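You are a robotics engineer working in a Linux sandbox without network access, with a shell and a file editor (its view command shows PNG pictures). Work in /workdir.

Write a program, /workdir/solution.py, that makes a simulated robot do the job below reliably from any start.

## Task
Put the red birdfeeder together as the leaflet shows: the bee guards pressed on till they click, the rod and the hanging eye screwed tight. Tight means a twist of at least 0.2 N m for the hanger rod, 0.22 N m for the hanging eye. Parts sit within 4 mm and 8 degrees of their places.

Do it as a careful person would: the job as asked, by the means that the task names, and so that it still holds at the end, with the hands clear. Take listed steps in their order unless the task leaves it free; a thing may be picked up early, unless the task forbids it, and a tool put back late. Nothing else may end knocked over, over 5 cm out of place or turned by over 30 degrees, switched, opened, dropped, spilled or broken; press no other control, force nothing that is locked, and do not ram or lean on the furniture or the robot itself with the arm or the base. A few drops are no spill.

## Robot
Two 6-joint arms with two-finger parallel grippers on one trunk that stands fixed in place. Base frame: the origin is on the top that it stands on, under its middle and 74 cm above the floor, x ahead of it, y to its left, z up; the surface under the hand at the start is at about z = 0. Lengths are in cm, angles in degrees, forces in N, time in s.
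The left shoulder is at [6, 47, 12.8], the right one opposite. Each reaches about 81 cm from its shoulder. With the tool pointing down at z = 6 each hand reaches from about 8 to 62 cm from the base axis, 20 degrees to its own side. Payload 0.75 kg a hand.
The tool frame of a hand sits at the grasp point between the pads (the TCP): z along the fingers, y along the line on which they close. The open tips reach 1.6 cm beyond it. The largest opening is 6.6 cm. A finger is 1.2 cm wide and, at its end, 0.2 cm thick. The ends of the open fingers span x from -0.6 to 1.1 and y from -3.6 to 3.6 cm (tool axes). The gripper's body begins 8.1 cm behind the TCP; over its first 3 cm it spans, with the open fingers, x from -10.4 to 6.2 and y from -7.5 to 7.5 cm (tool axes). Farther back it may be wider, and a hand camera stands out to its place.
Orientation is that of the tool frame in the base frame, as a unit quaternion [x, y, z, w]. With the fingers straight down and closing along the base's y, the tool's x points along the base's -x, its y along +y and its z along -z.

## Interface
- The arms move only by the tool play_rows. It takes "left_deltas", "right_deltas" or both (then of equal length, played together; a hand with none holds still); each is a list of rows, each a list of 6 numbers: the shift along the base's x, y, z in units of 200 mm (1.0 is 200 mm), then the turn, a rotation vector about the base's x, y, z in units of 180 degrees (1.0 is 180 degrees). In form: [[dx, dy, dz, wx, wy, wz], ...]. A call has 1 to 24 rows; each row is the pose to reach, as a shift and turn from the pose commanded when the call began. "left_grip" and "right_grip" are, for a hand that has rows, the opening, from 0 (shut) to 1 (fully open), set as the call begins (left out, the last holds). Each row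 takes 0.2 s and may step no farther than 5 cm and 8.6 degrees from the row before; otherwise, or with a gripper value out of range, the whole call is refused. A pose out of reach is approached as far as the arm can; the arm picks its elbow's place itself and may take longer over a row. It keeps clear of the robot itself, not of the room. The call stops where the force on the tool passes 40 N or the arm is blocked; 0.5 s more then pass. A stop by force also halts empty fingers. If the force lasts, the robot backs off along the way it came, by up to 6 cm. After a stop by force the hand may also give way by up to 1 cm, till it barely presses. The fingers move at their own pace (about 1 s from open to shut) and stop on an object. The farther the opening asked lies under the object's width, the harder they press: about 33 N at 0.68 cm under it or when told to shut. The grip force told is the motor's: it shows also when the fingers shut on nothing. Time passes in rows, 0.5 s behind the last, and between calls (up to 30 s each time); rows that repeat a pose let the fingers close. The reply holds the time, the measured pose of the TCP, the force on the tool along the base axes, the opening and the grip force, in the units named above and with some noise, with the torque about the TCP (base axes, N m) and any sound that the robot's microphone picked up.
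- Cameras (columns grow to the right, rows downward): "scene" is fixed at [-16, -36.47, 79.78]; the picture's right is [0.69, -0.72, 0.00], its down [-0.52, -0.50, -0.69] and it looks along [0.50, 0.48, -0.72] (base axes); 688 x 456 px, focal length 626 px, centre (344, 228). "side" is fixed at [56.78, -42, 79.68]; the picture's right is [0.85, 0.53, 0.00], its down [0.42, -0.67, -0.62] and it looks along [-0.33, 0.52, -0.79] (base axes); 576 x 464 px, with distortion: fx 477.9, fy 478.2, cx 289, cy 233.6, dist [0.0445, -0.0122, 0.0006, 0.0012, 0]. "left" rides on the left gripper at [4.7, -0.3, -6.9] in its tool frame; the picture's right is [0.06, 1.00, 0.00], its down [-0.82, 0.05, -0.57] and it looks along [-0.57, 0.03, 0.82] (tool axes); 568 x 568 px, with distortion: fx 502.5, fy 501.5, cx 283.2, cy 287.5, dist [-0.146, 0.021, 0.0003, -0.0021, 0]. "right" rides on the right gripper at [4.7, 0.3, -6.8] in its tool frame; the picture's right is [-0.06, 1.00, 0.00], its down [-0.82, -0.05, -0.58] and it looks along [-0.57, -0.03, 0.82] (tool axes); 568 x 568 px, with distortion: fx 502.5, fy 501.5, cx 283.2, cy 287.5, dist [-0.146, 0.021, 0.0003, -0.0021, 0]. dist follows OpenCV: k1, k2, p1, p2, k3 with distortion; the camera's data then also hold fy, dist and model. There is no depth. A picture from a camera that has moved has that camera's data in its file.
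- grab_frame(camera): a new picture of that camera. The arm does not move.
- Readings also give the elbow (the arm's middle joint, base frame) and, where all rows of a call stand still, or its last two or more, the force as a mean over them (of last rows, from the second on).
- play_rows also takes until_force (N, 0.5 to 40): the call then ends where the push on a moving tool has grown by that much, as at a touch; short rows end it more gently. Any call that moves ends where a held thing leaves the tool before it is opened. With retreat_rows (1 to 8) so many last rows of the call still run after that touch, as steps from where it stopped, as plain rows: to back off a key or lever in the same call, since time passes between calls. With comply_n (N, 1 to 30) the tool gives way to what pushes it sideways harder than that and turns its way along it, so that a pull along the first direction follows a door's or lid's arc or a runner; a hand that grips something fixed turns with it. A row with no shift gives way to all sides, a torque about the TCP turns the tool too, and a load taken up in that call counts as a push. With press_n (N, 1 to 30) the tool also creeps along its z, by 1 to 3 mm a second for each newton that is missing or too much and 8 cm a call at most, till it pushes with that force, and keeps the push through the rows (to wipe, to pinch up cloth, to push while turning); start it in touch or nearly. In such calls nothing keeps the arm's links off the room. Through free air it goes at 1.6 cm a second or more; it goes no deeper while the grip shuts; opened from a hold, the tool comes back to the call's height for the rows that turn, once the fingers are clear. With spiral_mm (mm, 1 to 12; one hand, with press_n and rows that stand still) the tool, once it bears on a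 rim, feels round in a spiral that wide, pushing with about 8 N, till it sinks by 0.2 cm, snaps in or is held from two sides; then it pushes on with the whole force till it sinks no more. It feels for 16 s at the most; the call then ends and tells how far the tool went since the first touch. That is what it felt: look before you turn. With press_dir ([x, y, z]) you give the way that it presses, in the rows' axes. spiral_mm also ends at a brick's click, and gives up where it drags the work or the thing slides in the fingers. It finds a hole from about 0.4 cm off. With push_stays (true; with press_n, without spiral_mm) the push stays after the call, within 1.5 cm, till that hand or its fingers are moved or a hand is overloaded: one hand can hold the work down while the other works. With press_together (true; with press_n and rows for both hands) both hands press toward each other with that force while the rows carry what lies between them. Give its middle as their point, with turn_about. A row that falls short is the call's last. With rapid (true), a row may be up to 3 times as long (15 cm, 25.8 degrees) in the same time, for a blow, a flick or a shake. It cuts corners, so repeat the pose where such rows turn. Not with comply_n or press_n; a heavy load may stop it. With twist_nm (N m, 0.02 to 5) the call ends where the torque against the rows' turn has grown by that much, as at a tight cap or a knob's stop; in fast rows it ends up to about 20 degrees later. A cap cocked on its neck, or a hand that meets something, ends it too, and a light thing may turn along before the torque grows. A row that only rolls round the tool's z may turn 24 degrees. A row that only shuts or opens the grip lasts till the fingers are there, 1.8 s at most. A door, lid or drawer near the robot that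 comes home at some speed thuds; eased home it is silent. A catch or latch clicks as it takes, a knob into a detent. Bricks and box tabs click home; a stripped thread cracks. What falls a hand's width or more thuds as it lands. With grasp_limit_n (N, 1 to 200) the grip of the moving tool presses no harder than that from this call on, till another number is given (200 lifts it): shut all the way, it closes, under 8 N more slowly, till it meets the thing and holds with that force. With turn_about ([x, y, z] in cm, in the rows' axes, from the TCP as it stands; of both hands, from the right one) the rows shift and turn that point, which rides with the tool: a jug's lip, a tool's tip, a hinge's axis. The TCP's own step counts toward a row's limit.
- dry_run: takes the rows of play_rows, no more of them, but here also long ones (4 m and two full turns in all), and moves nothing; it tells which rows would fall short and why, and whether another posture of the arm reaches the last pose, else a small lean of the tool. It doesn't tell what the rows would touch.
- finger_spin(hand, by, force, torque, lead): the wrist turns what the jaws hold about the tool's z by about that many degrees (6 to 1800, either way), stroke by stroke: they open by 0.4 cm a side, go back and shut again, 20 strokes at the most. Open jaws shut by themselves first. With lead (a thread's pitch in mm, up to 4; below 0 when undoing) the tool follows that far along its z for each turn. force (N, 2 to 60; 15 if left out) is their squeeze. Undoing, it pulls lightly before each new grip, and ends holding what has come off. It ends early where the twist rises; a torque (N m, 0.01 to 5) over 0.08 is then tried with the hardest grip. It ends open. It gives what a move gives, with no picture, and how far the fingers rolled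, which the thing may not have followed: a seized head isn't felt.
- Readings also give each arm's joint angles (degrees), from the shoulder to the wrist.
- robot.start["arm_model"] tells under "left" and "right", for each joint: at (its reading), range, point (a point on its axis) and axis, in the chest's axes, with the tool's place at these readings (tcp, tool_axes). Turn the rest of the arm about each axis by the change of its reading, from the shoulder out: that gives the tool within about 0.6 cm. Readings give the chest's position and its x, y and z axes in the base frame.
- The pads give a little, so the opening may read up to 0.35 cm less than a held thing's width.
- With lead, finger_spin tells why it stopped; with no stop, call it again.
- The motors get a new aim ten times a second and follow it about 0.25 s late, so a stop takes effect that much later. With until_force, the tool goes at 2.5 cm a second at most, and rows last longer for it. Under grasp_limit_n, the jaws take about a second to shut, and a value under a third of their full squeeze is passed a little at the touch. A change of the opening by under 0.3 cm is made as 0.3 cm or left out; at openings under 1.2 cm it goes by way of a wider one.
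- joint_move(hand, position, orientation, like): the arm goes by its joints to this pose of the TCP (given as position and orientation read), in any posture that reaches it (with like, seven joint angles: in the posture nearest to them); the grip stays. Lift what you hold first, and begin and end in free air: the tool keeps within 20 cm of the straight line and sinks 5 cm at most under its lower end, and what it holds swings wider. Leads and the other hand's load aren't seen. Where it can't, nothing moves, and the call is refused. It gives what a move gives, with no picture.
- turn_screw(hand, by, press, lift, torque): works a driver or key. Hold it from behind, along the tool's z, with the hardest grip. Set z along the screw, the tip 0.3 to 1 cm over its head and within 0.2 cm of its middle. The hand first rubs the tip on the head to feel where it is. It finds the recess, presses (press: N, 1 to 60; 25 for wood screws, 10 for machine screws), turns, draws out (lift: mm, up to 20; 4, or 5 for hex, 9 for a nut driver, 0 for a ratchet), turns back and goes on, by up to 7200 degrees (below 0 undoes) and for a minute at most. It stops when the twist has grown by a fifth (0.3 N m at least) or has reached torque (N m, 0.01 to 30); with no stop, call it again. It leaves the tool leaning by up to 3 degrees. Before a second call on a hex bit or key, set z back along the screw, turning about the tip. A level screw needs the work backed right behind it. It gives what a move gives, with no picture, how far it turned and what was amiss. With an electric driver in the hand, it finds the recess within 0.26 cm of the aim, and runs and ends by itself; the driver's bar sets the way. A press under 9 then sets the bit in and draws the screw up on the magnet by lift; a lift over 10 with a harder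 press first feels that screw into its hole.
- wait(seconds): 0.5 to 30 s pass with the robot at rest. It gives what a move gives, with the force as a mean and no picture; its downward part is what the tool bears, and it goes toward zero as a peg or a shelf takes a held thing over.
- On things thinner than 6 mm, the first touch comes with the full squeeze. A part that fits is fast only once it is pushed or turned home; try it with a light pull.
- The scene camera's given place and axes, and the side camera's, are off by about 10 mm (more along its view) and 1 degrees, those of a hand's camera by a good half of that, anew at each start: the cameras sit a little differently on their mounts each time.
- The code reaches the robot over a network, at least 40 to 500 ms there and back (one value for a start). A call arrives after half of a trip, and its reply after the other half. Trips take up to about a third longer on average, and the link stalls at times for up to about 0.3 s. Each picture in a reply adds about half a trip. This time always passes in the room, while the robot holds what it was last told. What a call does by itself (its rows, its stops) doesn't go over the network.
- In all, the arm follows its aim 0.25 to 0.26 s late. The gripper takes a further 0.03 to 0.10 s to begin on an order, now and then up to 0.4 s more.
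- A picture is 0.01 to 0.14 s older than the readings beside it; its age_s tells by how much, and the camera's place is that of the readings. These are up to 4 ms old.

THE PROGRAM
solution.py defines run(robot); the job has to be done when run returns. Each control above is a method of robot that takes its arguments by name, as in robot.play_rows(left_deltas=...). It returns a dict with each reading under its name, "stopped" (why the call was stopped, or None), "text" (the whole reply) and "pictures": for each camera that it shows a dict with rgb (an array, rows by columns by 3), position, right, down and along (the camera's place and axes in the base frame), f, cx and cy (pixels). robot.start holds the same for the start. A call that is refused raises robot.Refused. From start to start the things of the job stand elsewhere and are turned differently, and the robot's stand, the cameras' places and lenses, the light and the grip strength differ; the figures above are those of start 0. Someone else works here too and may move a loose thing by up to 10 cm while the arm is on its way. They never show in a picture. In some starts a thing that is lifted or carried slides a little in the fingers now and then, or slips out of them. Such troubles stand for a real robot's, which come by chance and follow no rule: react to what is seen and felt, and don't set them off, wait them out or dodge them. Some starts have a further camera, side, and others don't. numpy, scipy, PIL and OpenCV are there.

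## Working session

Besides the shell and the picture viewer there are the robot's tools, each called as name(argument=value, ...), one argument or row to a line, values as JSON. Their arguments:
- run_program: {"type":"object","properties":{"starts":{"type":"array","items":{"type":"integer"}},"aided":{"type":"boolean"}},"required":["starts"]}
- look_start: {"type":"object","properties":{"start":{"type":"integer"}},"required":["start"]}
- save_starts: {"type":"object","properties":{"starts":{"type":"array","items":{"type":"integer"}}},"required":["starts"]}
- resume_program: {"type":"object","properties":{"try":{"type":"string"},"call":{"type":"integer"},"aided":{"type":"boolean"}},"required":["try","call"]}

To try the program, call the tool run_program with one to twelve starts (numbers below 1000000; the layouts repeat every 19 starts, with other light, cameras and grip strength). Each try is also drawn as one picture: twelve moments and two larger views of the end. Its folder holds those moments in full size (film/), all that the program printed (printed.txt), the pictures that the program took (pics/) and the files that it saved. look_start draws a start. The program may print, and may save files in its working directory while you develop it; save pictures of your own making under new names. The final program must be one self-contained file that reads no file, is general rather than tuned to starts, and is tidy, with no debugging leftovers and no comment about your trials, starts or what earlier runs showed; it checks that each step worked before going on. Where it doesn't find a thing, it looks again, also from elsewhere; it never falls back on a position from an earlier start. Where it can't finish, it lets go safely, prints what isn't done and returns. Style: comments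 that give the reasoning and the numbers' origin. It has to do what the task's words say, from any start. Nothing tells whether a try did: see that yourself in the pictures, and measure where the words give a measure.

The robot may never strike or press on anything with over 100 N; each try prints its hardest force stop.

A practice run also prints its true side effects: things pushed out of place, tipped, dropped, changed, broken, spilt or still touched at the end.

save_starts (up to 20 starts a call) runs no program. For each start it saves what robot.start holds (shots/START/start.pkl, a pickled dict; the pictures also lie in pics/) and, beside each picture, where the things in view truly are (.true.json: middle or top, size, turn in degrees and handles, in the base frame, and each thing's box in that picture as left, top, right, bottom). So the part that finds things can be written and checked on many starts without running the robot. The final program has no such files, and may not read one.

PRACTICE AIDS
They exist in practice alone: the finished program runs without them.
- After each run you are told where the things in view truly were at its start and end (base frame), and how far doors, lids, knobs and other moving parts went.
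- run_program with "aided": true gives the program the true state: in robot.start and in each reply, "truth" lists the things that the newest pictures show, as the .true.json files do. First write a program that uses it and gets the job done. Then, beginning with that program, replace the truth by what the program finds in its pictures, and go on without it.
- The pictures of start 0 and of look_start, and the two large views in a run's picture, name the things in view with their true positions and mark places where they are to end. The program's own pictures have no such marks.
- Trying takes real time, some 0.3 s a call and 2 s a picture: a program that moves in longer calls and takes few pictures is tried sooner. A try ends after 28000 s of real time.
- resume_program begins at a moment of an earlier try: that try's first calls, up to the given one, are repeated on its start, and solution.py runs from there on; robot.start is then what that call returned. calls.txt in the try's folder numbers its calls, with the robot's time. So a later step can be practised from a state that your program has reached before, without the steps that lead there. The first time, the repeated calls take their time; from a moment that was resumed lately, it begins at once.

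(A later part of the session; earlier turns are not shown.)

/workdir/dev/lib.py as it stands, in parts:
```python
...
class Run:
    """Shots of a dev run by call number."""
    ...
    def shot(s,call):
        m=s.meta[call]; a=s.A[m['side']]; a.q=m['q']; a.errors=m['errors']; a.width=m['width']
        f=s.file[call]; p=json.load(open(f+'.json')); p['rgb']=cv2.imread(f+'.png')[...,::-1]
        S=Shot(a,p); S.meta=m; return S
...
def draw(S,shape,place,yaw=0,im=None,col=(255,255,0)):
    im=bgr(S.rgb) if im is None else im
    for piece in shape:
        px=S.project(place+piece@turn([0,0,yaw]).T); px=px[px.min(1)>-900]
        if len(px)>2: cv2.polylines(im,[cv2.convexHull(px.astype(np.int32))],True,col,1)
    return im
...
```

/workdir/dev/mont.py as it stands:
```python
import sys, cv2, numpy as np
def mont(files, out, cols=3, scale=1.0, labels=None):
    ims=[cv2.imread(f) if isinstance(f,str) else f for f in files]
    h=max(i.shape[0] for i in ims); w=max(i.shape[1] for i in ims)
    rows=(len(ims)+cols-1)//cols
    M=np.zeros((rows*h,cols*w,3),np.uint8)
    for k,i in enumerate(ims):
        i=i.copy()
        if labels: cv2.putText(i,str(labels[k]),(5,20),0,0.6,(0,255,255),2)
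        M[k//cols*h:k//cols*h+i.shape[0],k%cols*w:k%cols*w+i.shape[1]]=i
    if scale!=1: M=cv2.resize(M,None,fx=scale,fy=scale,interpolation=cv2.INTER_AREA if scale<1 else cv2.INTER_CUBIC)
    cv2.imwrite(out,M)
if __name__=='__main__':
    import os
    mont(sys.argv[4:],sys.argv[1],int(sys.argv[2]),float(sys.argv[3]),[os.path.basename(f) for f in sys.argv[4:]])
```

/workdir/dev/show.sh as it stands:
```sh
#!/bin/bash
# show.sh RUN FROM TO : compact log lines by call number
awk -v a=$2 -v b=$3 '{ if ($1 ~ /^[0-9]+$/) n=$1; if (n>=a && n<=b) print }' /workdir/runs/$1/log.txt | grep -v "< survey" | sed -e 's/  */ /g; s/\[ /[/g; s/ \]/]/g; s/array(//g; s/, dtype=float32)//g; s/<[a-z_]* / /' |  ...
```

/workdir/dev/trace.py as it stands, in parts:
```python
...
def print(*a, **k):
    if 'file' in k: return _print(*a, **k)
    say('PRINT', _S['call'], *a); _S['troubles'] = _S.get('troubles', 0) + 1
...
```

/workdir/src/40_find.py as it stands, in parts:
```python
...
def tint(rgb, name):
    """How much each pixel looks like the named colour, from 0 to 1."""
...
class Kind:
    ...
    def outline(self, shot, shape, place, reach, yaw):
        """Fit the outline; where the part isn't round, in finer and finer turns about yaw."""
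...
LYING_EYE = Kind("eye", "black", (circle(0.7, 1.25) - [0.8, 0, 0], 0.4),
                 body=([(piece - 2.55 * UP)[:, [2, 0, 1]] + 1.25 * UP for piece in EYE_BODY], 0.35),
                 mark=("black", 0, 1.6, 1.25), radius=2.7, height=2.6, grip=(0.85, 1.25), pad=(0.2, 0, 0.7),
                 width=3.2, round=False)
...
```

```bash
cd /workdir && cat src/50_cal* src/60_room*; cat dev/trace.py; cat build.sh
```

```text
# ------------------------------------------------------------ self-calibration

# The inner corners of the open fingertips on the camera's side, in the tool frame.
CORNERS = np.array([[0.82, -3.33, 1.6], [0.82, 3.33, 1.6]])


def fingertips(shots):
    """Lines of sight to the two corners. The fingers are what stays dark in the pictures of a hand."""
    light = np.sort([shot.rgb.mean(-1) for shot in shots], 0)[-2]
    dark = cv2.resize(light, None, fx=3, fy=3, interpolation=cv2.INTER_LINEAR) < 0.7
    labels = cv2.connectedComponents(dark.astype(np.uint8))[1]
    corners = []
    for inward, edge in ((1, labels[:, 15]), (-1, labels[:, -15])):
        rows, columns = np.nonzero(labels == np.bincount(edge[edge > 0], minlength=1).argmax())
        best = (inward * columns - rows).argmax()
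        corners.append((np.array([columns[best], rows[best]]) - 1) / 3)
    return shots[0].rays(corners)


def settle(misfit, x, rounds=3):
    """Least squares for unknowns of size about 1, in which pairs that fit badly lose their weight."""
    for _ in range(rounds):
        r = misfit(x).ravel()
        J = np.array([(misfit(x + 1e-3 * e).ravel() - r) / 1e-3 for e in np.eye(len(x))]).T
        step = np.zeros(len(x))
        for _ in range(10):
            weight = np.repeat(1 / (1 + ((r + J @ step).reshape(-1, 2) ** 2).sum(1) / 4), 2)
            step = -np.linalg.solve(J.T * weight @ J + np.eye(len(x)), J.T * weight @ r + x)
        x = x + step
    return x


def calibrate(arms, shots, gates):
    """Find the errors of both arms under which all pictures agree.

    A part's height is known, so each sighting gives a place. Sightings of one kind that lie
    within a gate of each other are taken for the same part, and the gate narrows step by step.
    The fingertips tie each camera to its tool. Gives, for each arm, how many of its sightings
    are borne out by another picture.
    """
    kinds = [DISH, COVER, FLOWER, GUARD, MOAT]
    levels = np.array([kind.hole[1] if kind.hole else kind.mark[3] for kind in kinds])
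    found = [(i, k, *((part.place + levels[k] * UP - shot.c) @ shot.R))
             for i, shot in enumerate(shots) for k, kind in enumerate(kinds) for part in kind.find(shot)]
    if not found:
        return np.zeros(len(arms), int)
    found = np.array(found)
    picture, kind, sight = found[:, 0].astype(int), found[:, 1].astype(int), found[:, 2:]
    owner = np.array([arms.index(shot.arm) for shot in shots])
    tips = [fingertips([shot for shot in shots if shot.arm is arm]) for arm in arms]
    # A pixel covers more of the table the farther off it is; the dish's thin ring is the least sure.
    doubt = (sight[:, 2] / 30) ** 1.5 * np.where(kind == 0, 2.5, 1)

    def places(x):
        errors = x.reshape(len(arms), -1) * LIKELY
        c, R = map(np.array, zip(*[shot.posed(errors[a]) for shot, a in zip(shots, owner)]))
        way = np.einsum("nij,nj->ni", R[picture], sight)
        return (c[picture] + way * ((levels[kind] - c[picture, 2]) / way[:, 2])[:, None])[:, :2]

    def gaps(x):
        at = places(x)
        same = (kind[:, None] == kind) & (picture[:, None] != picture)
        return np.where(same, np.linalg.norm(at[:, None] - at, axis=2), np.inf)

    def misfit(x):
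        at = places(x)
        misses = [(at[a] - at[b]) / np.hypot(doubt[a], doubt[b])[:, None] / (gate / 7)]
        for arm, seen, errors in zip(arms, tips, x.reshape(len(arms), -1) * LIKELY):
            corners = ((CORNERS - arm.camera[0]) @ arm.camera[1] - errors[11:14]) @ turn(errors[14:])
            misses.append((corners / corners[:, 2:] - seen)[:, :2] * 10 / (gate / 10))
        return np.concatenate(misses)

    x = np.concatenate([arm.errors / LIKELY for arm in arms])
    for gate in gates:
        a, b = np.nonzero(np.triu(gaps(x) < gate))
        x = settle(misfit, x, 2)
    for arm, errors in zip(arms, x.reshape(len(arms), -1) * LIKELY):
        arm.errors = errors
    for shot in shots:
        shot.place()
    return np.bincount(owner[picture[gaps(x).min(1) < 0.15]], minlength=len(arms))


# ------------------------------------------------------------ room for the hands

# The ways to hold the hand that are tried, by lean and yaw.
LEANS, YAWS = np.arange(-24, 25, 8), np.arange(0, 360, 15)
AXES = np.array([[tool_axes(yaw, lean) for yaw in YAWS] for lean in LEANS])
# The hand's underside as points of the tool frame, each with the radius that it stands for:
# the box that the robot's description gives for the body, the camera, and the wrist.
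BODY = np.array([(x, y, -8.1, 2.0) for x in np.linspace(-8.4, 4.2, 5) for y in np.linspace(-5.5, 5.5, 5)]
                + [(4.7, 0, -5.5, 2.5), (5, 0, -14, 4), (-5, 0, -14, 4), (4, 0, -21, 4), (-4, 0, -21, 4)])
MAST = 3.0      # the radius of the scene camera's mast, which rises at the origin and leans back


def hand(opening, load=None):
    fingers = [(0.25, side * (opening / 2 + out), z, r) for side in (-1, 1)
               for out, z, r in ((-0.3, 1.6, 0.8), (0.3, -1, 1.0), (0.9, -4.5, 1.7))]
    foot = [(0, 0, load.pad[2] + load.grip[1], load.radius)] if load else []
    return np.r_[BODY, fingers + foot]


def grasp(kind, R):
    """From where a part stands to the TCP that grips it. Leaning tips dip, so they are set higher."""
    return (kind.grip[1] + 0.4 * abs(R[..., 2, :1])) * UP - R @ kind.pad


def hover(kind, R):
    """From that grip back along the fingers, till the tips are well over the part."""
    return -R[..., 2] * max(5.0, kind.height + 2.8 - kind.grip[1] - kind.pad[2])


class Room:
    """What stands where, and which poses and ways that leaves to the hands."""

    def __init__(self, arms):
        self.parts = []             # the dish, and whatever is still loose
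        self.top = DISH.height      # how tall the feeder has grown
        self.walls = [(x, 0, MAST, 80) for x in (0, -4, -8)] + [(*arm.shoulder[:2], 7, 16) for arm in arms]
        self.feet = [(0, 0, 4.5, 4)] + [(*arm.shoulder[:2], 11, 2.5) for arm in arms]
        self.bare = np.zeros(np.rint((HIGH - LOW) / CELL).astype(int), np.uint8)        # table seen with nothing on it
        self.clutter = np.zeros(self.bare.shape, np.float32)        # how high other things may stand

    def chart(self, shots):
        """Mark where pictures show the bare table, and reckon with other things everywhere else.

        They are taken as 7 cm high. What runs on to the far edge is a leaflet, which leans
        back at 60 degrees and is 27 cm high.
        """
        def morph(image, how, size):
            return cv2.morphologyEx(image, how, np.ones((int(size / CELL) + 1,) * 2, np.uint8))

        for shot in shots:
            rgb = shot.from_above(LOW, HIGH, 0, CELL)
            light = rgb.mean(-1)
            grey = (np.ptp(rgb, axis=-1) < 0.12 * light) & (light > 0.65) & (light < 1.12)
            self.bare |= morph(cv2.medianBlur(grey.astype(np.uint8), 7), cv2.MORPH_OPEN, 2.5)
        for part in self.parts:
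            row, column = self.cells(part.place)
            cv2.circle(self.bare, (int(column), int(row)), int((part.kind.radius + 1) / CELL), 1, -1)
        taken = morph(1 - self.bare, cv2.MORPH_OPEN, 3)
        leaflet = np.minimum.accumulate(morph(taken, cv2.MORPH_CLOSE, 4)[::-1])[::-1]
        height = np.where(leaflet, np.minimum(1.73 * CELL * leaflet.cumsum(0), 27), 7 * taken)
        self.clutter = morph(height.astype(np.float32), cv2.MORPH_DILATE, 6)        # to 3 cm around

    def cells(self, points):
        cells = np.clip(np.rint((points[..., :2] - LOW) / CELL).astype(int), 0, np.array(self.bare.shape) - 1)
        return cells[..., 0], cells[..., 1]

    def things(self, without=()):
        """What stands on the table as upright cylinders: x, y, radius and height."""
        rows = list(self.feet)
        for part in self.parts:
            if part not in without:
                sizes = [(part.kind.radius, part.kind.height)]
                if part.kind is DISH:       # the perch ring, the cover with its guards, and the middle
                    sizes = [(DISH.radius, 2.7), (COVER.radius, 6.4), (MOAT.radius, self.top)]
                rows += [(*part.place[:2], r, h) for r, h in sizes]
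        return rows

    def trespass(self, points):
        """How far the points of a hand dip into what may stand there."""
        return np.maximum(self.clutter[self.cells(points)] - points[..., 2], 0).max(-1)

    def cost(self, arm, p, R, shape, without=()):
        """How unwelcome these poses are to a hand of this shape: about 1 is fine, infinite is impossible."""
        cost = arm.awkward(p, R)
        can = np.isfinite(cost)
        points = p[can][:, None] + shape[:, :3] @ np.broadcast_to(R, p.shape + (3,))[can].transpose(0, 2, 1)
        gap = np.full(len(points), np.inf)
        for x, y, r, h in self.things(without) + self.walls:
            side = np.hypot(points[..., 0] - x, points[..., 1] - y) - r - shape[:, 3]
            gap = np.minimum(gap, np.maximum(side, points[..., 2] - h).min(-1))
        cost[can] += np.where(gap > 0, 2 * ramp(gap, 1.5, 0) ** 2, np.inf) + 0.6 * self.trespass(points[:, :len(BODY)] - UP)
        return cost

    def holds(self, arm, kind, spots, without, axes=AXES):
        """The cost of gripping a part, or of letting it go, by spot, lean and yaw. The tall rod allows no lean."""
        p, shape = spots[:, None, None] + grasp(kind, axes), hand(kind.opening)
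        cost = np.maximum(self.cost(arm, p, axes, shape, without), self.cost(arm, p + hover(kind, axes), axes, shape, without))
        if axes is AXES:
            cost += np.where(abs(LEANS) <= (0 if kind is ROD else 24), abs(LEANS) / 20, np.inf)[:, None]
        return cost

    def grips(self, arm, part, axes=AXES):
        """The cost of gripping a part where it is, by lean and yaw."""
        fits = part.kind.round | (abs(wrap(YAWS - part.yaw, 180 if axes is AXES else 360)) <= 7.5)
        return np.where(fits, self.holds(arm, part.kind, part.place[None], [part], axes)[0], np.inf)

    def free(self, radius, without, gap=1.0, step=2.0):
        """Spots of the bare table where there is room for something of this radius."""
        spots = np.mgrid[LOW[0]:HIGH[0]:step, LOW[1]:HIGH[1]:step, :1].reshape(3, -1).T
        room = self.trespass(spots[:, None] + circle(radius, 0)) == 0
        for x, y, r, _ in self.things(without):
            room &= np.hypot(spots[:, 0] - x, spots[:, 1] - y) > r + radius + gap
        return spots[room]

    def way(self, arm, goal):
        """The straight line to a pose, bent round the mast and lifted over things just as far as needed.

        A load goes slower and low, so that it would not fall far.
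        """
        def spread(need):       # a detour is complete one step early, and grows by 2.5 cm a step
            steps = abs(np.arange(len(need))[:, None] - np.arange(len(need)))
            return np.maximum(need - 2.5 * np.maximum(steps - 1, 0), 0).max(1)

        shape, stride = hand(max(arm.width, 4.0)), 4.2
        if arm.load:
            shape, stride = np.r_[hand(arm.width, arm.load.kind), [(*arm.held, arm.load.kind.radius)]], 2.6
        p, R = map(np.array, zip(arm.pose(), *arm.line(arm.pose(), goal, stride)))
        points, radii = p[:, None] + shape[:, :3] @ R.transpose(0, 2, 1), shape[:, 3]
        across = (MAST + radii + 1.5) ** 2 - points[..., 1] ** 2
        ahead = spread(np.where(across > 0, np.sqrt(abs(across)) - points[..., 0], 0).max(1))
        points[..., 0] += ahead[:, None]
        need = self.trespass(points - UP)
        for x, y, r, h in self.things():
            near = np.hypot(points[..., 0] - x, points[..., 1] - y) < r + radii + 1.5
            need = np.maximum(need, np.where(near, h + 1.2 - points[..., 2], 0).max(1))
        p += np.c_[ahead, np.zeros(len(p)), spread(need)]
        return [(arm.within_reach(a, b), b) for a, b in zip(p, R)] + [goal]


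# ===== development only: logging and resuming =====
import pickle as _pk, sys as _sys, io as _io, zlib as _z, base64 as _b64, traceback as _tb, time as _time
np.set_printoptions(precision=2, suppress=True, linewidth=250)
_f = open('log.txt', 'w'); _S = dict(call=0, clock=0, truth=[], all={}); _SHOTS = []; RESUME = None
_J = open('joints.pkl', 'wb'); SKIP = (); LIMIT = 1e9
def say(*a): print(*a, file=_f, flush=True)
_print = print
def print(*a, **k):
    if 'file' in k: return _print(*a, **k)
    say('PRINT', _S['call'], *a); _S['troubles'] = _S.get('troubles', 0) + 1
TROUBLES = 99
class _Enough(Exception): pass
class _Proxy:
    def __init__(s, r): s.r = r; s.start = r.start; s.Refused = r.Refused
    def __getattr__(s, n):
        def f(**k):
            _S['call'] += 1
            if _S['clock'] > LIMIT or _S.get('troubles', 0) > TROUBLES: raise _Enough()
            try: o = getattr(s.r, n)(**k)
            except s.Refused as e: say('   REFUSED', n, str(e)[:200]); raise
            _S['clock'] = o.get('clock', _S['clock'])
            if o.get('truth'): _S['truth'] = o['truth']
            return o
        return f
def _extra(o): return [l[:170] for l in o['text'].split('\n') if l.strip() and not l.startswith(('left_', 'right_', 'chest', 'clock', 'left joints', 'right joints'))]
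_TN = {'dish': 'nectar dish', 'cover': 'feeder cover', 'flower': 'feeder flower', 'bee guard': 'bee guard', 'rod': 'hanger rod', 'moat': 'ant moat', 'eye': 'hanging eye'}
def _tr(name, near):
    L = sorted([t for t in _S['truth'] if t['name'] == _TN.get(name)], key=lambda t: np.linalg.norm(np.array(t['centre']) - near))
    return 'T%s y%.0f t%.0f' % (np.array([*L[0]['centre'][:2], L[0]['foot_top_z'][0]]), L[0]['yaw'], L[0]['tilt']) if L else ''
def _who(n=2):
    fr = _sys._getframe(n); names = []
    while fr and len(names) < 2:
        if fr.f_code.co_name not in ('go', 'follow', 'move', 'g', 'f') and not fr.f_code.co_name.startswith('_'): names.append(fr.f_code.co_name)
        fr = fr.f_back
    return '<'.join(names)
_play0 = Arm.play
def _play(self, rows, opening=None, **k):
    c0, q0, t0 = self.command.copy(), self.q.copy(), _S['clock']
    o = _play0(self, rows, opening, **k); p, R = self.pose()
    _pk.dump(dict(call=_S['call'], side=self.side, who=_who(), c0=c0, q0=q0, rows=np.array(rows), c1=self.command.copy(), q1=self.q.copy(), rp=self.read_p, rR=self.read_R, F=self.force, T=self.torque, t0=t0, t1=_S['clock'], stopped=o['stopped']), _J); _J.flush()
    L = ('foot %s %s' % (self.spot(self.held), _tr(self.load.kind.name, self.spot(self.held)))) if self.load else ''
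    say('  %d %.0f' % (_S['call'], _S['clock']), self.side[0], _who(), p, 'tl', np.round(R[:2, 2] * 57.3, 1), 'y%.0f' % bearing(-R[:, 0]), 'F', self.force, 'Tz%.2f' % self.torque[2], 'w%.2f' % self.width, L, k or '', *_extra(o))
    return o
Arm.play = _play
_look0 = Arm.look
def _look(self):
    s = _look0(self); s.call = _S['call']
    _SHOTS.append(dict(call=_S['call'], tag=_who(), side=self.side, q=self.q.copy(), errors=self.errors.copy(), width=self.width, truth=_S['truth'],
                       load=self.load and (self.load.kind.name, self.load.yaw, self.held, self.upright)))
    _pk.dump(_SHOTS, open('shots.pkl', 'wb')); return s
Arm.look = _look
_meas0 = Kind.measure
def _meas(self, shot, guess, reach, yaw=None, held=False):
    DBG.clear(); r = _meas0(self, shot, guess, reach, yaw, held)
    if _sys._getframe(1).f_code.co_name != 'find':
        say('  MEAS', shot.call, _who(), self.name, 'held' * held, 'guess', np.array(guess), '->', None if r is None else (r.place - guess)[:2], '' if r is None or self.round else 'yaw %.0f/%.0f' % (r.yaw, yaw),
            ' '.join('%s:%s' % (d[1], ','.join('%.2f' % x for x in d[2:])) for d in DBG), _tr(self.name if self.name in _TN else 'dish', guess))
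        _SHOTS[-1].setdefault('meas', []).append((next(k for k, v in globals().items() if v is self), np.array(guess), reach, yaw, held)); _pk.dump(_SHOTS, open('shots.pkl', 'wb'))
    return r
Kind.measure = _meas
def _wrap(cls, name, show=None):
    f0 = getattr(cls, name)
    def g(self, *a, **k):
        say('>', name, _S['call'], *[x.side if isinstance(x, Arm) else x.name if isinstance(x, Kind) else '%s%s' % (x.kind.name, x.place) if isinstance(x, Part) else
                                     ('lean%.0f' % -np.degrees(np.arcsin(x[2, 0])) if x.shape == (3, 3) else x if x.shape == (3,) else '') if isinstance(x, np.ndarray) else '' for x in a])
        r = f0(self, *a, **k)
        if show: say('<', name, show(self, r))
        return r
    setattr(cls, name, g)
for _n in ('pick', 'put', 'sight', 'screw', 'return_to', 'recover', 'search'): _wrap(Job, _n)
for _n in ('insert', 'tighten'): _wrap(Job, _n, lambda s, r: r)
_wrap(Job, 'inspect', lambda s, r: (s.pegs and s.pegs[1], DBG[-1:] if s.pegs else ''))
_wrap(Job, 'survey', lambda s, r: ([a.errors for a in s.arms], [(p.kind.name, p.place[:2], p.sightings) for p in s.room.parts]))
_cal0 = calibrate
def calibrate(*a):
    r = _cal0(*a); say('CAL', r); return r
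class _P(_pk.Pickler):
    def persistent_id(s, o):
        if isinstance(o, _Proxy): return 'robot'
        if isinstance(o, Kind) or (isinstance(o, type) and o in (Arm, Room, Part, Job)): return next(k for k, v in globals().items() if v is o)
_persist0 = Job.persist
def _persist(self, step, *a):
    _S['step'] = _S.get('step', -1) + 1
    if RESUME and _S['step'] < RESUME[0]: return True
    if RESUME and _S['step'] == RESUME[0]:
        rb = self.arms[0].robot; u = _pk.Unpickler(_io.BytesIO(_z.decompress(_b64.b64decode(RESUME[2])))); u.persistent_load = lambda k: rb if k == 'robot' else globals()[k]
        vars(self).update(u.load()); _S['call'] = RESUME[1]
    if STOP is not None and _S['step'] >= STOP or _S['step'] in SKIP: return True
    b = _io.BytesIO(); _P(b).dump(vars(self)); open('state_%02d_%d.z' % (_S['step'], _S['call']), 'wb').write(_z.compress(b.getvalue()))
    if SKIP and step.__name__ == 'press_guard': self.pressed = int(self.pegs[1].argmax())
    say('STEP', _S['step'], step.__name__, 'call', _S['call'], 'clock', _S['clock'])
    return _persist0(self, step, *a)
Job.persist = _persist
STOP = None
_run0 = run
def run(robot):
    if RESUME: robot.start.update(_pk.loads(_z.decompress(_b64.b64decode(RESUME[3]))))
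    _pk.dump({k: ({c: {x: y for x, y in p.items() if x != 'rgb'} for c, p in v.items()} if k == 'pictures' else v) for k, v in robot.start.items()}, open('start.pkl', 'wb'))
    try: _run0(_Proxy(robot))
    except _Enough: say('PRINT ENOUGH')
    except Exception: say(_tb.format_exc()); raise
    say('END', _S['call'], _S['clock'])
#!/bin/bash
# ./build.sh            -> final program
# ./build.sh dev [STOP] -> with logging (stop before step STOP)
# ./build.sh resume RUNDIR STEP [STOP] -> with logging, resuming at a step's saved state (prints the call to resume from)
cd /workdir
if [ -z "$1" ]; then cat src/*.py | grep -v DBG > solution.py
else cat src/*.py dev/trace.py > solution.py
  if [ "$1" = dev ] && [ -n "$2" ]; then echo "STOP = $2" >> solution.py; fi
  if [ "$1" = resume ]; then python3 - "$2" "$3" "$4" >> solution.py <<'P'
import sys,glob,base64,zlib
d,step,stop=sys.argv[1:]
f=glob.glob(f'runs/{d}/state_{int(step):02d}_*.z')[0]; call=int(f[:-2].split('_')[-1])
print('RESUME = (%d, %d, %r, %r)'%(int(step),call,base64.b64encode(open(f,'rb').read()),base64.b64encode(zlib.compress(open(f'runs/{d}/start.pkl','rb').read()))))
if stop: print('STOP =',stop)
print('resume from call',call,file=sys.stderr)
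P
  fi
fi
[ -n "$1" ] && echo "$EXTRA" >> solution.py
python3 -m py_compile solution.py
```

```bash
cd /workdir && cat dev/sh2.sh; cat dev/sum.sh; cat dev/lib.py | head -120; dev/sh2.sh 018_start30 278 310 " aim " | cut -c1-220
```

```text
#!/bin/bash
/workdir/dev/show.sh $1 $2 $3 260 | sed 's/ tl / /; s/Tz[-0-9.]* //; s/{.*}//; s/ guess / /; s/ y[-0-9]* t\([0-9]*\) *$/ t\1/' | grep -v "${4:-XXXX}" | cut -c1-${5:-170}
#!/bin/bash
# sum.sh RUNNO : steps with clocks, and troubles
for d in /workdir/runs/$1_start*; do echo -n "${d##*start}: "; grep "STEP\|PRINT\|< insert False\|< tighten\|REFUSED\|Error\|stopped.*\(passed\|block\)" $d/log.txt | awk '/^STEP/{ if ($2==1||$2==3||$2==8||$2==13||$2>=18) printf "[%s@%s]", $2, $5; next} /insert/{printf " miss"; next} /tighten/{printf " t%s", substr($3,1,1); next} {sub("PRINT ",""); sub("Trouble: ",""); printf " {%s}", $0}' | cut -c1-${2:-700}; echo; done
import glob,pickle,sys,os,types
sys.path.insert(0,'/workdir/dev')
from mont import mont
exec(compile(''.join(open(f).read() for f in sorted(glob.glob('/workdir/src/*.py'))),'SRC','exec'))
np.set_printoptions(precision=2,suppress=True,linewidth=200)
CAL={}
def arms_of(n,start=None):
    rb=types.SimpleNamespace(start=start or pickle.load(open(f'/workdir/shots/{n%19}/start.pkl','rb')))
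    rb.start.setdefault('text','')
    A={s:Arm(rb,s) for s in('left','right')}
    for s in A:
        if (n,s) in CAL: A[s].errors=np.array(CAL[n,s])
    return A
def shot_of(A,v):
    a=A[v['side']]
    if 'read' in v: a.take(v['read'])
    else:
        a.q=v['q']; a.width=v['width']
        if 'rp' in v: a.read_p,a.read_R=v['rp']
        else: a.read_p,a.read_R=a.chain(a.q)[:2]
    return Shot(a,v['pic'])
def bgr(im): return np.clip(im*150,0,255).astype(np.uint8)[...,::-1].copy()
def side_view(S,c,w,z0,z1,k=60):
    d=unit(at_height(np.array(c)-S.c,0)); e=np.cross(d,UP)
    z,u=np.meshgrid(np.arange(z1,z0,-1/k),np.arange(-w,w,1/k),indexing='ij')
    im=bgr(S.read(S.project(at_height(c,0)+u[...,None]*e+z[...,None]*UP)))
    for zz in np.arange(np.ceil(z0),z1,0.5):
        y=int((z1-zz)*k); cv2.line(im,(0,y),(im.shape[1] if zz%1==0 else 20,y),(255,255,0),1)
        if zz%1==0: cv2.putText(im,'%g'%zz,(0,y-2),0,0.5,(255,0,0),1)
    for uu in np.arange(-int(w),w,1): x=int((uu+w)*k); cv2.line(im,(x,0),(x,im.shape[0]),(255,255,0),1)
    return im
def top_view(S,c,w,z,k=60):
    im=bgr(S.from_above(np.array(c[:2])-w,np.array(c[:2])+w,z,1/k))
    for uu in np.arange(-int(w),w,1):
        x=int((uu+w)*k); cv2.line(im,(x,0),(x,im.shape[0]),(255,255,0),1); cv2.line(im,(0,x),(im.shape[0],x),(255,255,0),1)
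    return im
def load(n,run='015'):
    d=f'/workdir/runs/{run}_start{n}'; st=pickle.load(open(d+'/start.pkl','rb'))
    import json; st['pictures']={k:json.load(open(f'{d}/pics/000_{k}.json')) for k in('left','right')}; A=arms_of(n,st)
    L=pickle.load(open(d+'/log.pkl','rb'))
    T={(t['name'],tuple(t['centre'])):t for v in L for t in v['truth']}
    S=[shot_of(A,v) for v in L]
    for s,v in zip(S,L): s.tag=v['tag']
    return A,S,list(T.values())
NAME={'dish':'nectar dish','cover':'feeder cover','flower':'feeder flower','guard':'bee guard','rod':'hanger rod','moat':'ant moat','eye':'hanging eye'}
if os.path.exists('/workdir/dev/cals.pkl'): CAL.update(pickle.load(open('/workdir/dev/cals.pkl','rb')))
import json
class Run:
    """Shots of a dev run by call number."""
    def __init__(s,name):
        s.d=f'/workdir/runs/{name}'; st=pickle.load(open(s.d+'/start.pkl','rb')); s.A=arms_of(-1,st)
        s.meta={m['call']:m for m in pickle.load(open(s.d+'/shots.pkl','rb'))}
        F=[f[:-4] for f in sorted(glob.glob(s.d+'/pics/*.png'),key=lambda f:int(os.path.basename(f).split('_')[0])) if '/000_' not in f]
        s.file=dict(zip(list(s.meta)[::-1],F[::-1]))
    def shot(s,call):
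        m=s.meta[call]; a=s.A[m['side']]; a.q=m['q']; a.errors=m['errors']; a.width=m['width']
        f=s.file[call]; p=json.load(open(f+'.json')); p['rgb']=cv2.imread(f+'.png')[...,::-1]
        S=Shot(a,p); S.meta=m; return S
    def joints(s):
        f=open(s.d+'/joints.pkl','rb'); L=[]
        while True:
            try: L.append(pickle.load(f))
            except EOFError: return L
def draw(S,shape,place,yaw=0,im=None,col=(255,255,0)):
    im=bgr(S.rgb) if im is None else im
    for piece in shape:
        px=S.project(place+piece@turn([0,0,yaw]).T); px=px[px.min(1)>-900]
        if len(px)>2: cv2.polylines(im,[cv2.convexHull(px.astype(np.int32))],True,col,1)
    return im
def truth_of(S,name,near=None):
    L=[t for t in S.meta['truth'] if t['name']==NAME[name]]
    if near is not None: L.sort(key=lambda t:apart(t['centre'],near))
    return np.array([*L[0]['centre'][:2],L[0]['foot_top_z'][0]]) if L else None
import zlib,io
def state(name,step):
    d=f'/workdir/runs/{name}'; rb=types.SimpleNamespace(start=pickle.load(open(d+'/start.pkl','rb')),Refused=KeyError)
    u=pickle.Unpickler(io.BytesIO(zlib.decompress(open(glob.glob(f'{d}/state_{step:02d}_*.z')[0],'rb').read()))); u.persistent_load=lambda k: rb if k=='robot' else globals()[k]
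    J=Job(rb); vars(J).update(u.load()); return J
def room_pic(room):
    im=np.dstack([room.bare*120+40]*3).astype(np.uint8); im[...,2]=np.maximum(im[...,2],np.clip(room.clutter*25,0,255).astype(np.uint8))
    im=cv2.resize(im,None,fx=2,fy=2,interpolation=0)
    for x,y,r,h in room.things(): cv2.circle(im,(int((y-LOW[1])*8),int((x-LOW[0])*8)),int(r*8),(255,255,0),1)
    return im[::-1,::-1].copy()
 278 402 l sink [32.37 4.57 20.22] [0.6 -1.] y-90 F [-3. 4.3 -2.9] w4.72 foot [32.41 4.94 17.13] T[32.4 5.1 16.9] t1
 281 406 l sink [32.11 4.43 18.69] [-1.5 0.5] y-90 F [-2. 4. -2.] w4.72 foot [32.04 4.88 15.6] T[32.1 5. 15.2] t4
 282 408 l insert [32.04 4.48 16.] [-0.4 0.6] y-90 F [2.7 -3.8 2.8] w4.72 foot [32.03 4.94 12.92] T[32.1 5.1 12.6] t3
 283 408 l sink [32.04 4.48 15.99] [-0.2 0.3] y-90 F [-0.6 0.5 7.] w4.72 foot [32.04 4.92 12.91] T[32.1 5.1 12.6] t3
 284 409 l sink [32.04 4.46 15.99] [-0.2 0.3] y-90 F [-0.1 0. 12.1] w4.72 foot [32.04 4.9 12.91] T[32.1 5. 12.6] t3
 insert True
 285 411 l grip [32.05 4.46 15.99] [-0.2 0.2] y-90 F [-0.5 0.7 0.8] w6.60 foot [32.05 4.9 12.91] T[32.1 5.1 12.7] t0
 286 413 l release [32.02 4.23 20.32] [-0.6 0.9] y-90 F [-2.2 3.6 -2.1] w6.60 
STEP 20 fit_eye call 287 clock 412.6
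> pick 287 right eye[30.2 -21.44 0.] lean-32
 288 418 l travel [35.67 44.16 24.72] [-10.1 0.7] y-5 F [-2.3 1. -2.1] w6.60 
 289 421 r travel [30.88 -18.36 5.92] [-8.5 -28.7] y75 F [-2.5 -2.9 -0.2] w6.60 
 MEAS 291 pick eye [30.2 -21.44 0.] -> None body:0.24 T[30.4 -21.3 0.] t90
PRINT 291 Trouble: the eye isn't where it was.
> recover 291
 292 423 r grip [31.08 -18.05 5.7] [-8.3 -29.] y75 F [-2.2 -2.8 0.1] w6.60 
 293 424 r recover [31.06 -18.08 6.97] [-8.3 -29.1] y75 F [0.6 -0.5 -1.6] w6.60 
> search 294 eye [30.2 -21.44 0.]
 295 427 r travel [30.62 -20.75 20.09] [-6. -22.8] y75 F [-0.3 1.2 -1.3] w6.60 
> pick 296 right eye[30.18 -21.45 0.] lean-32
 297 431 r travel [31.07 -18.57 6.05] [-7.9 -28.9] y75 F [-0.5 -2.6 -0.1] w6.60 
 MEAS 299 pick eye [30.18 -21.45 0.] -> None body:0.24 T[30.4 -21.3 0.] t90
PRINT 299 Trouble: the eye isn't where it was.
> recover 299
 300 433 r grip [31.06 -18.27 5.96] [-7.7 -29.] y75 F [-1.3 -3.2 0.7] w6.60 
 301 434 r recover [30.85 -18.36 7.19] [-8.1 -29.6] y75 F [-0.7 -0.3 -1.3] w6.60 
> search 302 eye [30.18 -21.45 0.]
 303 437 r travel [30.65 -20.79 19.65] [-6.2 -22.5] y75 F [-0.3 0.7 -1.1] w6.60 
> pick 304 right eye[30.19 -21.44 0.] lean-32
 305 441 r travel [31.14 -18.3 6.17] [-7.9 -29.2] y75 F [-2.6 -2.8 0.3] w6.60 
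 MEAS 307 pick eye [30.19 -21.44 0.] -> None body:0.24 T[30.4 -21.3 0.] t90
PRINT 307 Trouble: the eye isn't where it was.
> recover 307
PRINT ENOUGH
END 308 441.9
```

```bash
cd /workdir/dev && grep -h "MEAS.*pick eye" ../runs/018_*/log.txt ../runs/017_*/log.txt | cut -c1-200; cat > t40.py <<'E'
from lib import *
r=Run('018_start30')
ims=[]
for c in (291,295):
    S=r.shot(c)
    pl=np.array([30.2,-21.44,0]); 
    p,st,yaw=LYING_EYE.outline(S,LYING_EYE.body[0],pl,1.2,75)
    print(c,p,st,yaw)
    ims.append(draw(S,LYING_EYE.body[0],p,yaw)); ims.append(np.dstack([(S.tint('black')*255).astype(np.uint8)]*3))
cv2.imwrite('/tmp/a.png',np.vstack([np.hstack(ims[:2]),np.hstack(ims[2:])]))
E
python3 t40.py
```

```text
291 [ 30.14 -21.44   0.  ] 0.2500109076499939 82Traceback (most recent call last):
  File "/workdir/dev/t40.py", line 5, in <module>
    S=r.shot(c)
  File "/workdir/dev/lib.py", line 56, in shot
    m=s.meta[call]; a=s.A[m['side']]; a.q=m['q']; a.errors=m['errors']; a.width=m['width']
      ~~~~~~^^^^^^
KeyError: 295
```

View /tmp/a.png

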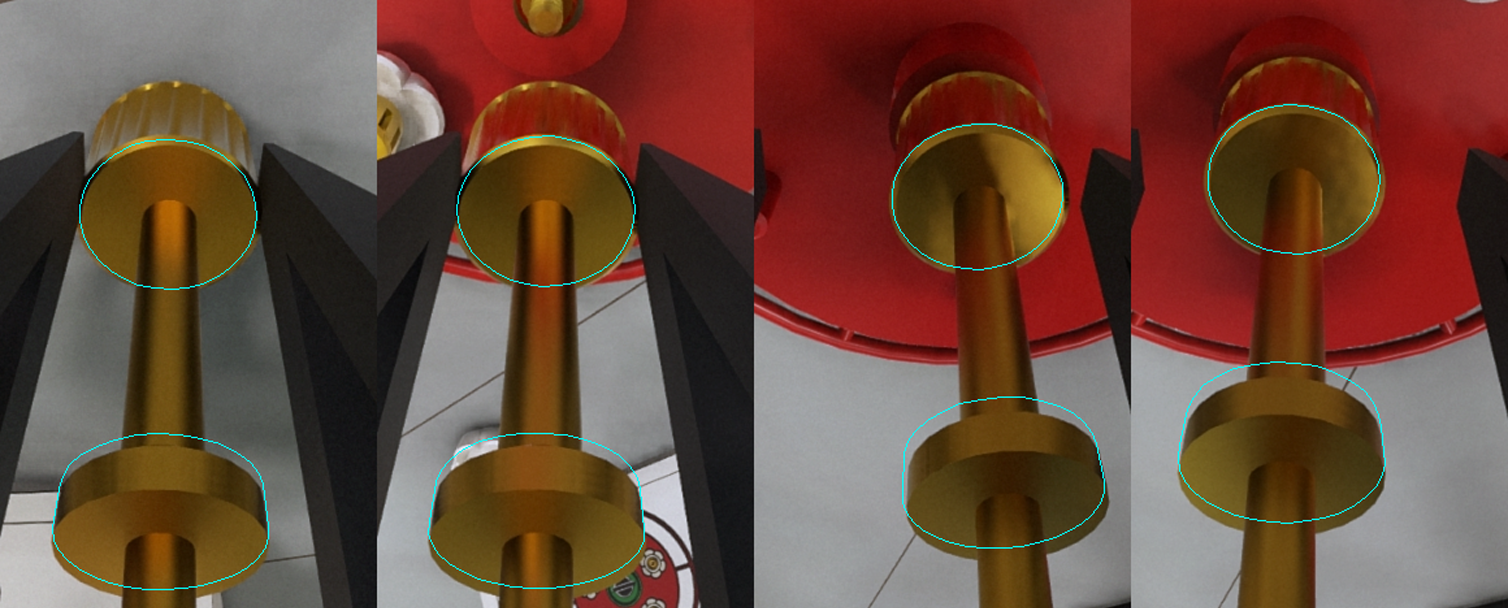

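```bash
cd /workdir/dev && grep -h "MEAS.*pick.* eye" ../runs/018_*/log.txt | cut -c1-200; sed -i 's/(291,295)/(291,296)/' t40.py; python3 t40.py
```

```text
  MEAS 300 pick<carry eye  guess [48.82 21.09  0.  ] -> [0.07 0.02] yaw 180/180 body:0.44 probe:2.36 T[49.3 21.4  0. ] y-89 t90
  MEAS 307 pick<carry eye held guess [48.88 21.11  0.  ] -> [0.04 0.  ] yaw 183/180 body:0.27 probe:2.50 T[49.4 21.4  0. ] y-88 t90
  MEAS 318 pick<carry eye  guess [48.11 22.06  0.  ] -> [-0.16 -0.07] yaw 93/90 body:0.52 probe:2.49 T[48.4 22.3  0. ] y-177 t90
  MEAS 323 pick<carry eye held guess [47.96 21.99  0.  ] -> [-0.16 -0.06] yaw 96/93 body:0.36 probe:2.44 T[48.3 22.2  0. ] y-175 t90
  MEAS 335 pick<fetch eye  guess [48.09 21.83  0.  ] -> [-0.25  0.08] yaw 3/0 body:0.67 probe:1.80 T[48.2 22.2  0. ] y2 t0
  MEAS 341 pick<fetch eye held guess [47.84 21.92 -0.  ] -> [-0.01  0.03] yaw 3/3 body:0.38 probe:1.81 T[48.2 22.2  0. ] y2 t0
  MEAS 281 pick<carry eye  guess [19.25 -7.47  0.  ] -> [ 0.05 -0.02] yaw 210/210 body:0.55 probe:2.47 T[19.1 -7.8  0. ] y-59 t90
  MEAS 287 pick<carry eye held guess [19.31 -7.49  0.  ] -> [ 0.04 -0.1 ] yaw 213/210 body:0.39 probe:2.48 T[19.1 -7.9 -0.1] y-57 t91
  MEAS 298 pick<fetch eye  guess [16.05 -4.01  0.  ] -> [ 0.13 -0.33] yaw 574/570 body:0.73 probe:1.75 T[16.  -4.5  0. ] y-148 t0
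  MEAS 306 pick<fetch eye held guess [16.18 -4.34  0.  ] -> [ 0.06 -0.02] yaw 574/574 body:0.51 probe:1.82 T[16.  -4.5  0. ] y-148 t0
  MEAS 255 pick<carry eye  guess [46.8   4.56  0.  ] -> [-0.04 -0.11] yaw 170/170 body:0.40 probe:2.49 T[47.1  4.1  0. ] y-100 t90
  MEAS 260 pick<carry eye held guess [46.76  4.45  0.  ] -> [-0.07 -0.  ] yaw 170/170 body:0.28 probe:2.50 T[47.1  4.1  0. ] y-100 t90
  MEAS 274 pick<carry eye  guess [46.01 10.1   0.  ] -> [ 0.01 -0.06] yaw 90/90 body:0.53 probe:2.48 T[46.4  9.7  0. ] y180 t90
  MEAS 282 pick<carry eye held guess [46.02 10.04  0.  ] -> [-0.08 -0.15] yaw 93/90 body:0.30 probe:2.44 T[46.4  9.7  0.1] y-179 t90
  MEAS 295 pick<fetch eye  guess [44.05  9.87  0.  ] -> [-0.21  0.33] yaw -12/-15 body:0.51 probe:1.80 T[44.3  9.9  0. ] y-14 t0
  MEAS 301 pick<fetch eye held guess [43.83 10.2  -0.  ] -> [ 0.01 -0.01] yaw -12/-12 body:0.53 probe:1.79 T[44.3  9.9  0. ] y-14 t0
  MEAS 265 pick<carry eye  guess [ 31.29 -13.56   0.  ] -> [ 0.06 -0.04] yaw 310/313 body:0.54 probe:2.36 T[ 31.1 -13.7   0. ] y41 t90
  MEAS 270 pick<carry eye held guess [ 31.35 -13.6    0.  ] -> [-0.11  0.  ] yaw 310/310 body:0.34 probe:2.36 T[ 31.  -13.7   0. ] y39 t90
  MEAS 283 pick<fetch eye  guess [20.13 -3.81  0.  ] -> [-0.11 -0.29] yaw 588/585 body:0.52 probe:1.80 T[20.  -4.1  0. ] y-134 t0
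  MEAS 290 pick<fetch eye held guess [20.02 -4.1   0.  ] -> [ 0.   -0.04] yaw 588/588 body:0.56 probe:1.81 T[19.9 -4.1  0. ] y-134 t0
  MEAS 424 pick<carry eye  guess [  9.12 -15.67   0.  ] -> [-0.08  0.08] yaw 187/187 body:0.73 probe:2.25 T[  9.  -15.8   0. ] y-84 t90
  MEAS 431 pick<carry eye held guess [  9.04 -15.59   0.  ] -> [-0.01  0.08] yaw 184/187 body:0.30 probe:2.40 T[  9.  -15.7   0. ] y-85 t90
  MEAS 443 pick<fetch eye  guess [16.08 -1.91  0.  ] -> [-0.15 -0.1 ] yaw 585/585 body:0.43 probe:1.82 T[15.9 -2.1  0. ] y-136 t0
  MEAS 448 pick<fetch eye held guess [15.92 -2.02 -0.  ] -> [0.02 0.07] yaw 585/585 body:0.42 probe:1.82 T[15.8 -2.   0. ] y-136 t0
  MEAS 291 pick<carry eye  guess [ 30.2  -21.44   0.  ] -> None  body:0.24 T[ 30.4 -21.3   0. ] y171 t90
  MEAS 299 pick<carry eye  guess [ 30.18 -21.45   0.  ] -> None  body:0.24 T[ 30.4 -21.3   0. ] y171 t90
  MEAS 307 pick<carry eye  guess [ 30.19 -21.44   0.  ] -> None  body:0.24 T[ 30.4 -21.3   0. ] y171 t90
291 [ 30.14 -21.44   0.  ] 0.2500109076499939 82
296 [ 30.19 -21.45   0.  ] 0.36690038442611694 82
```

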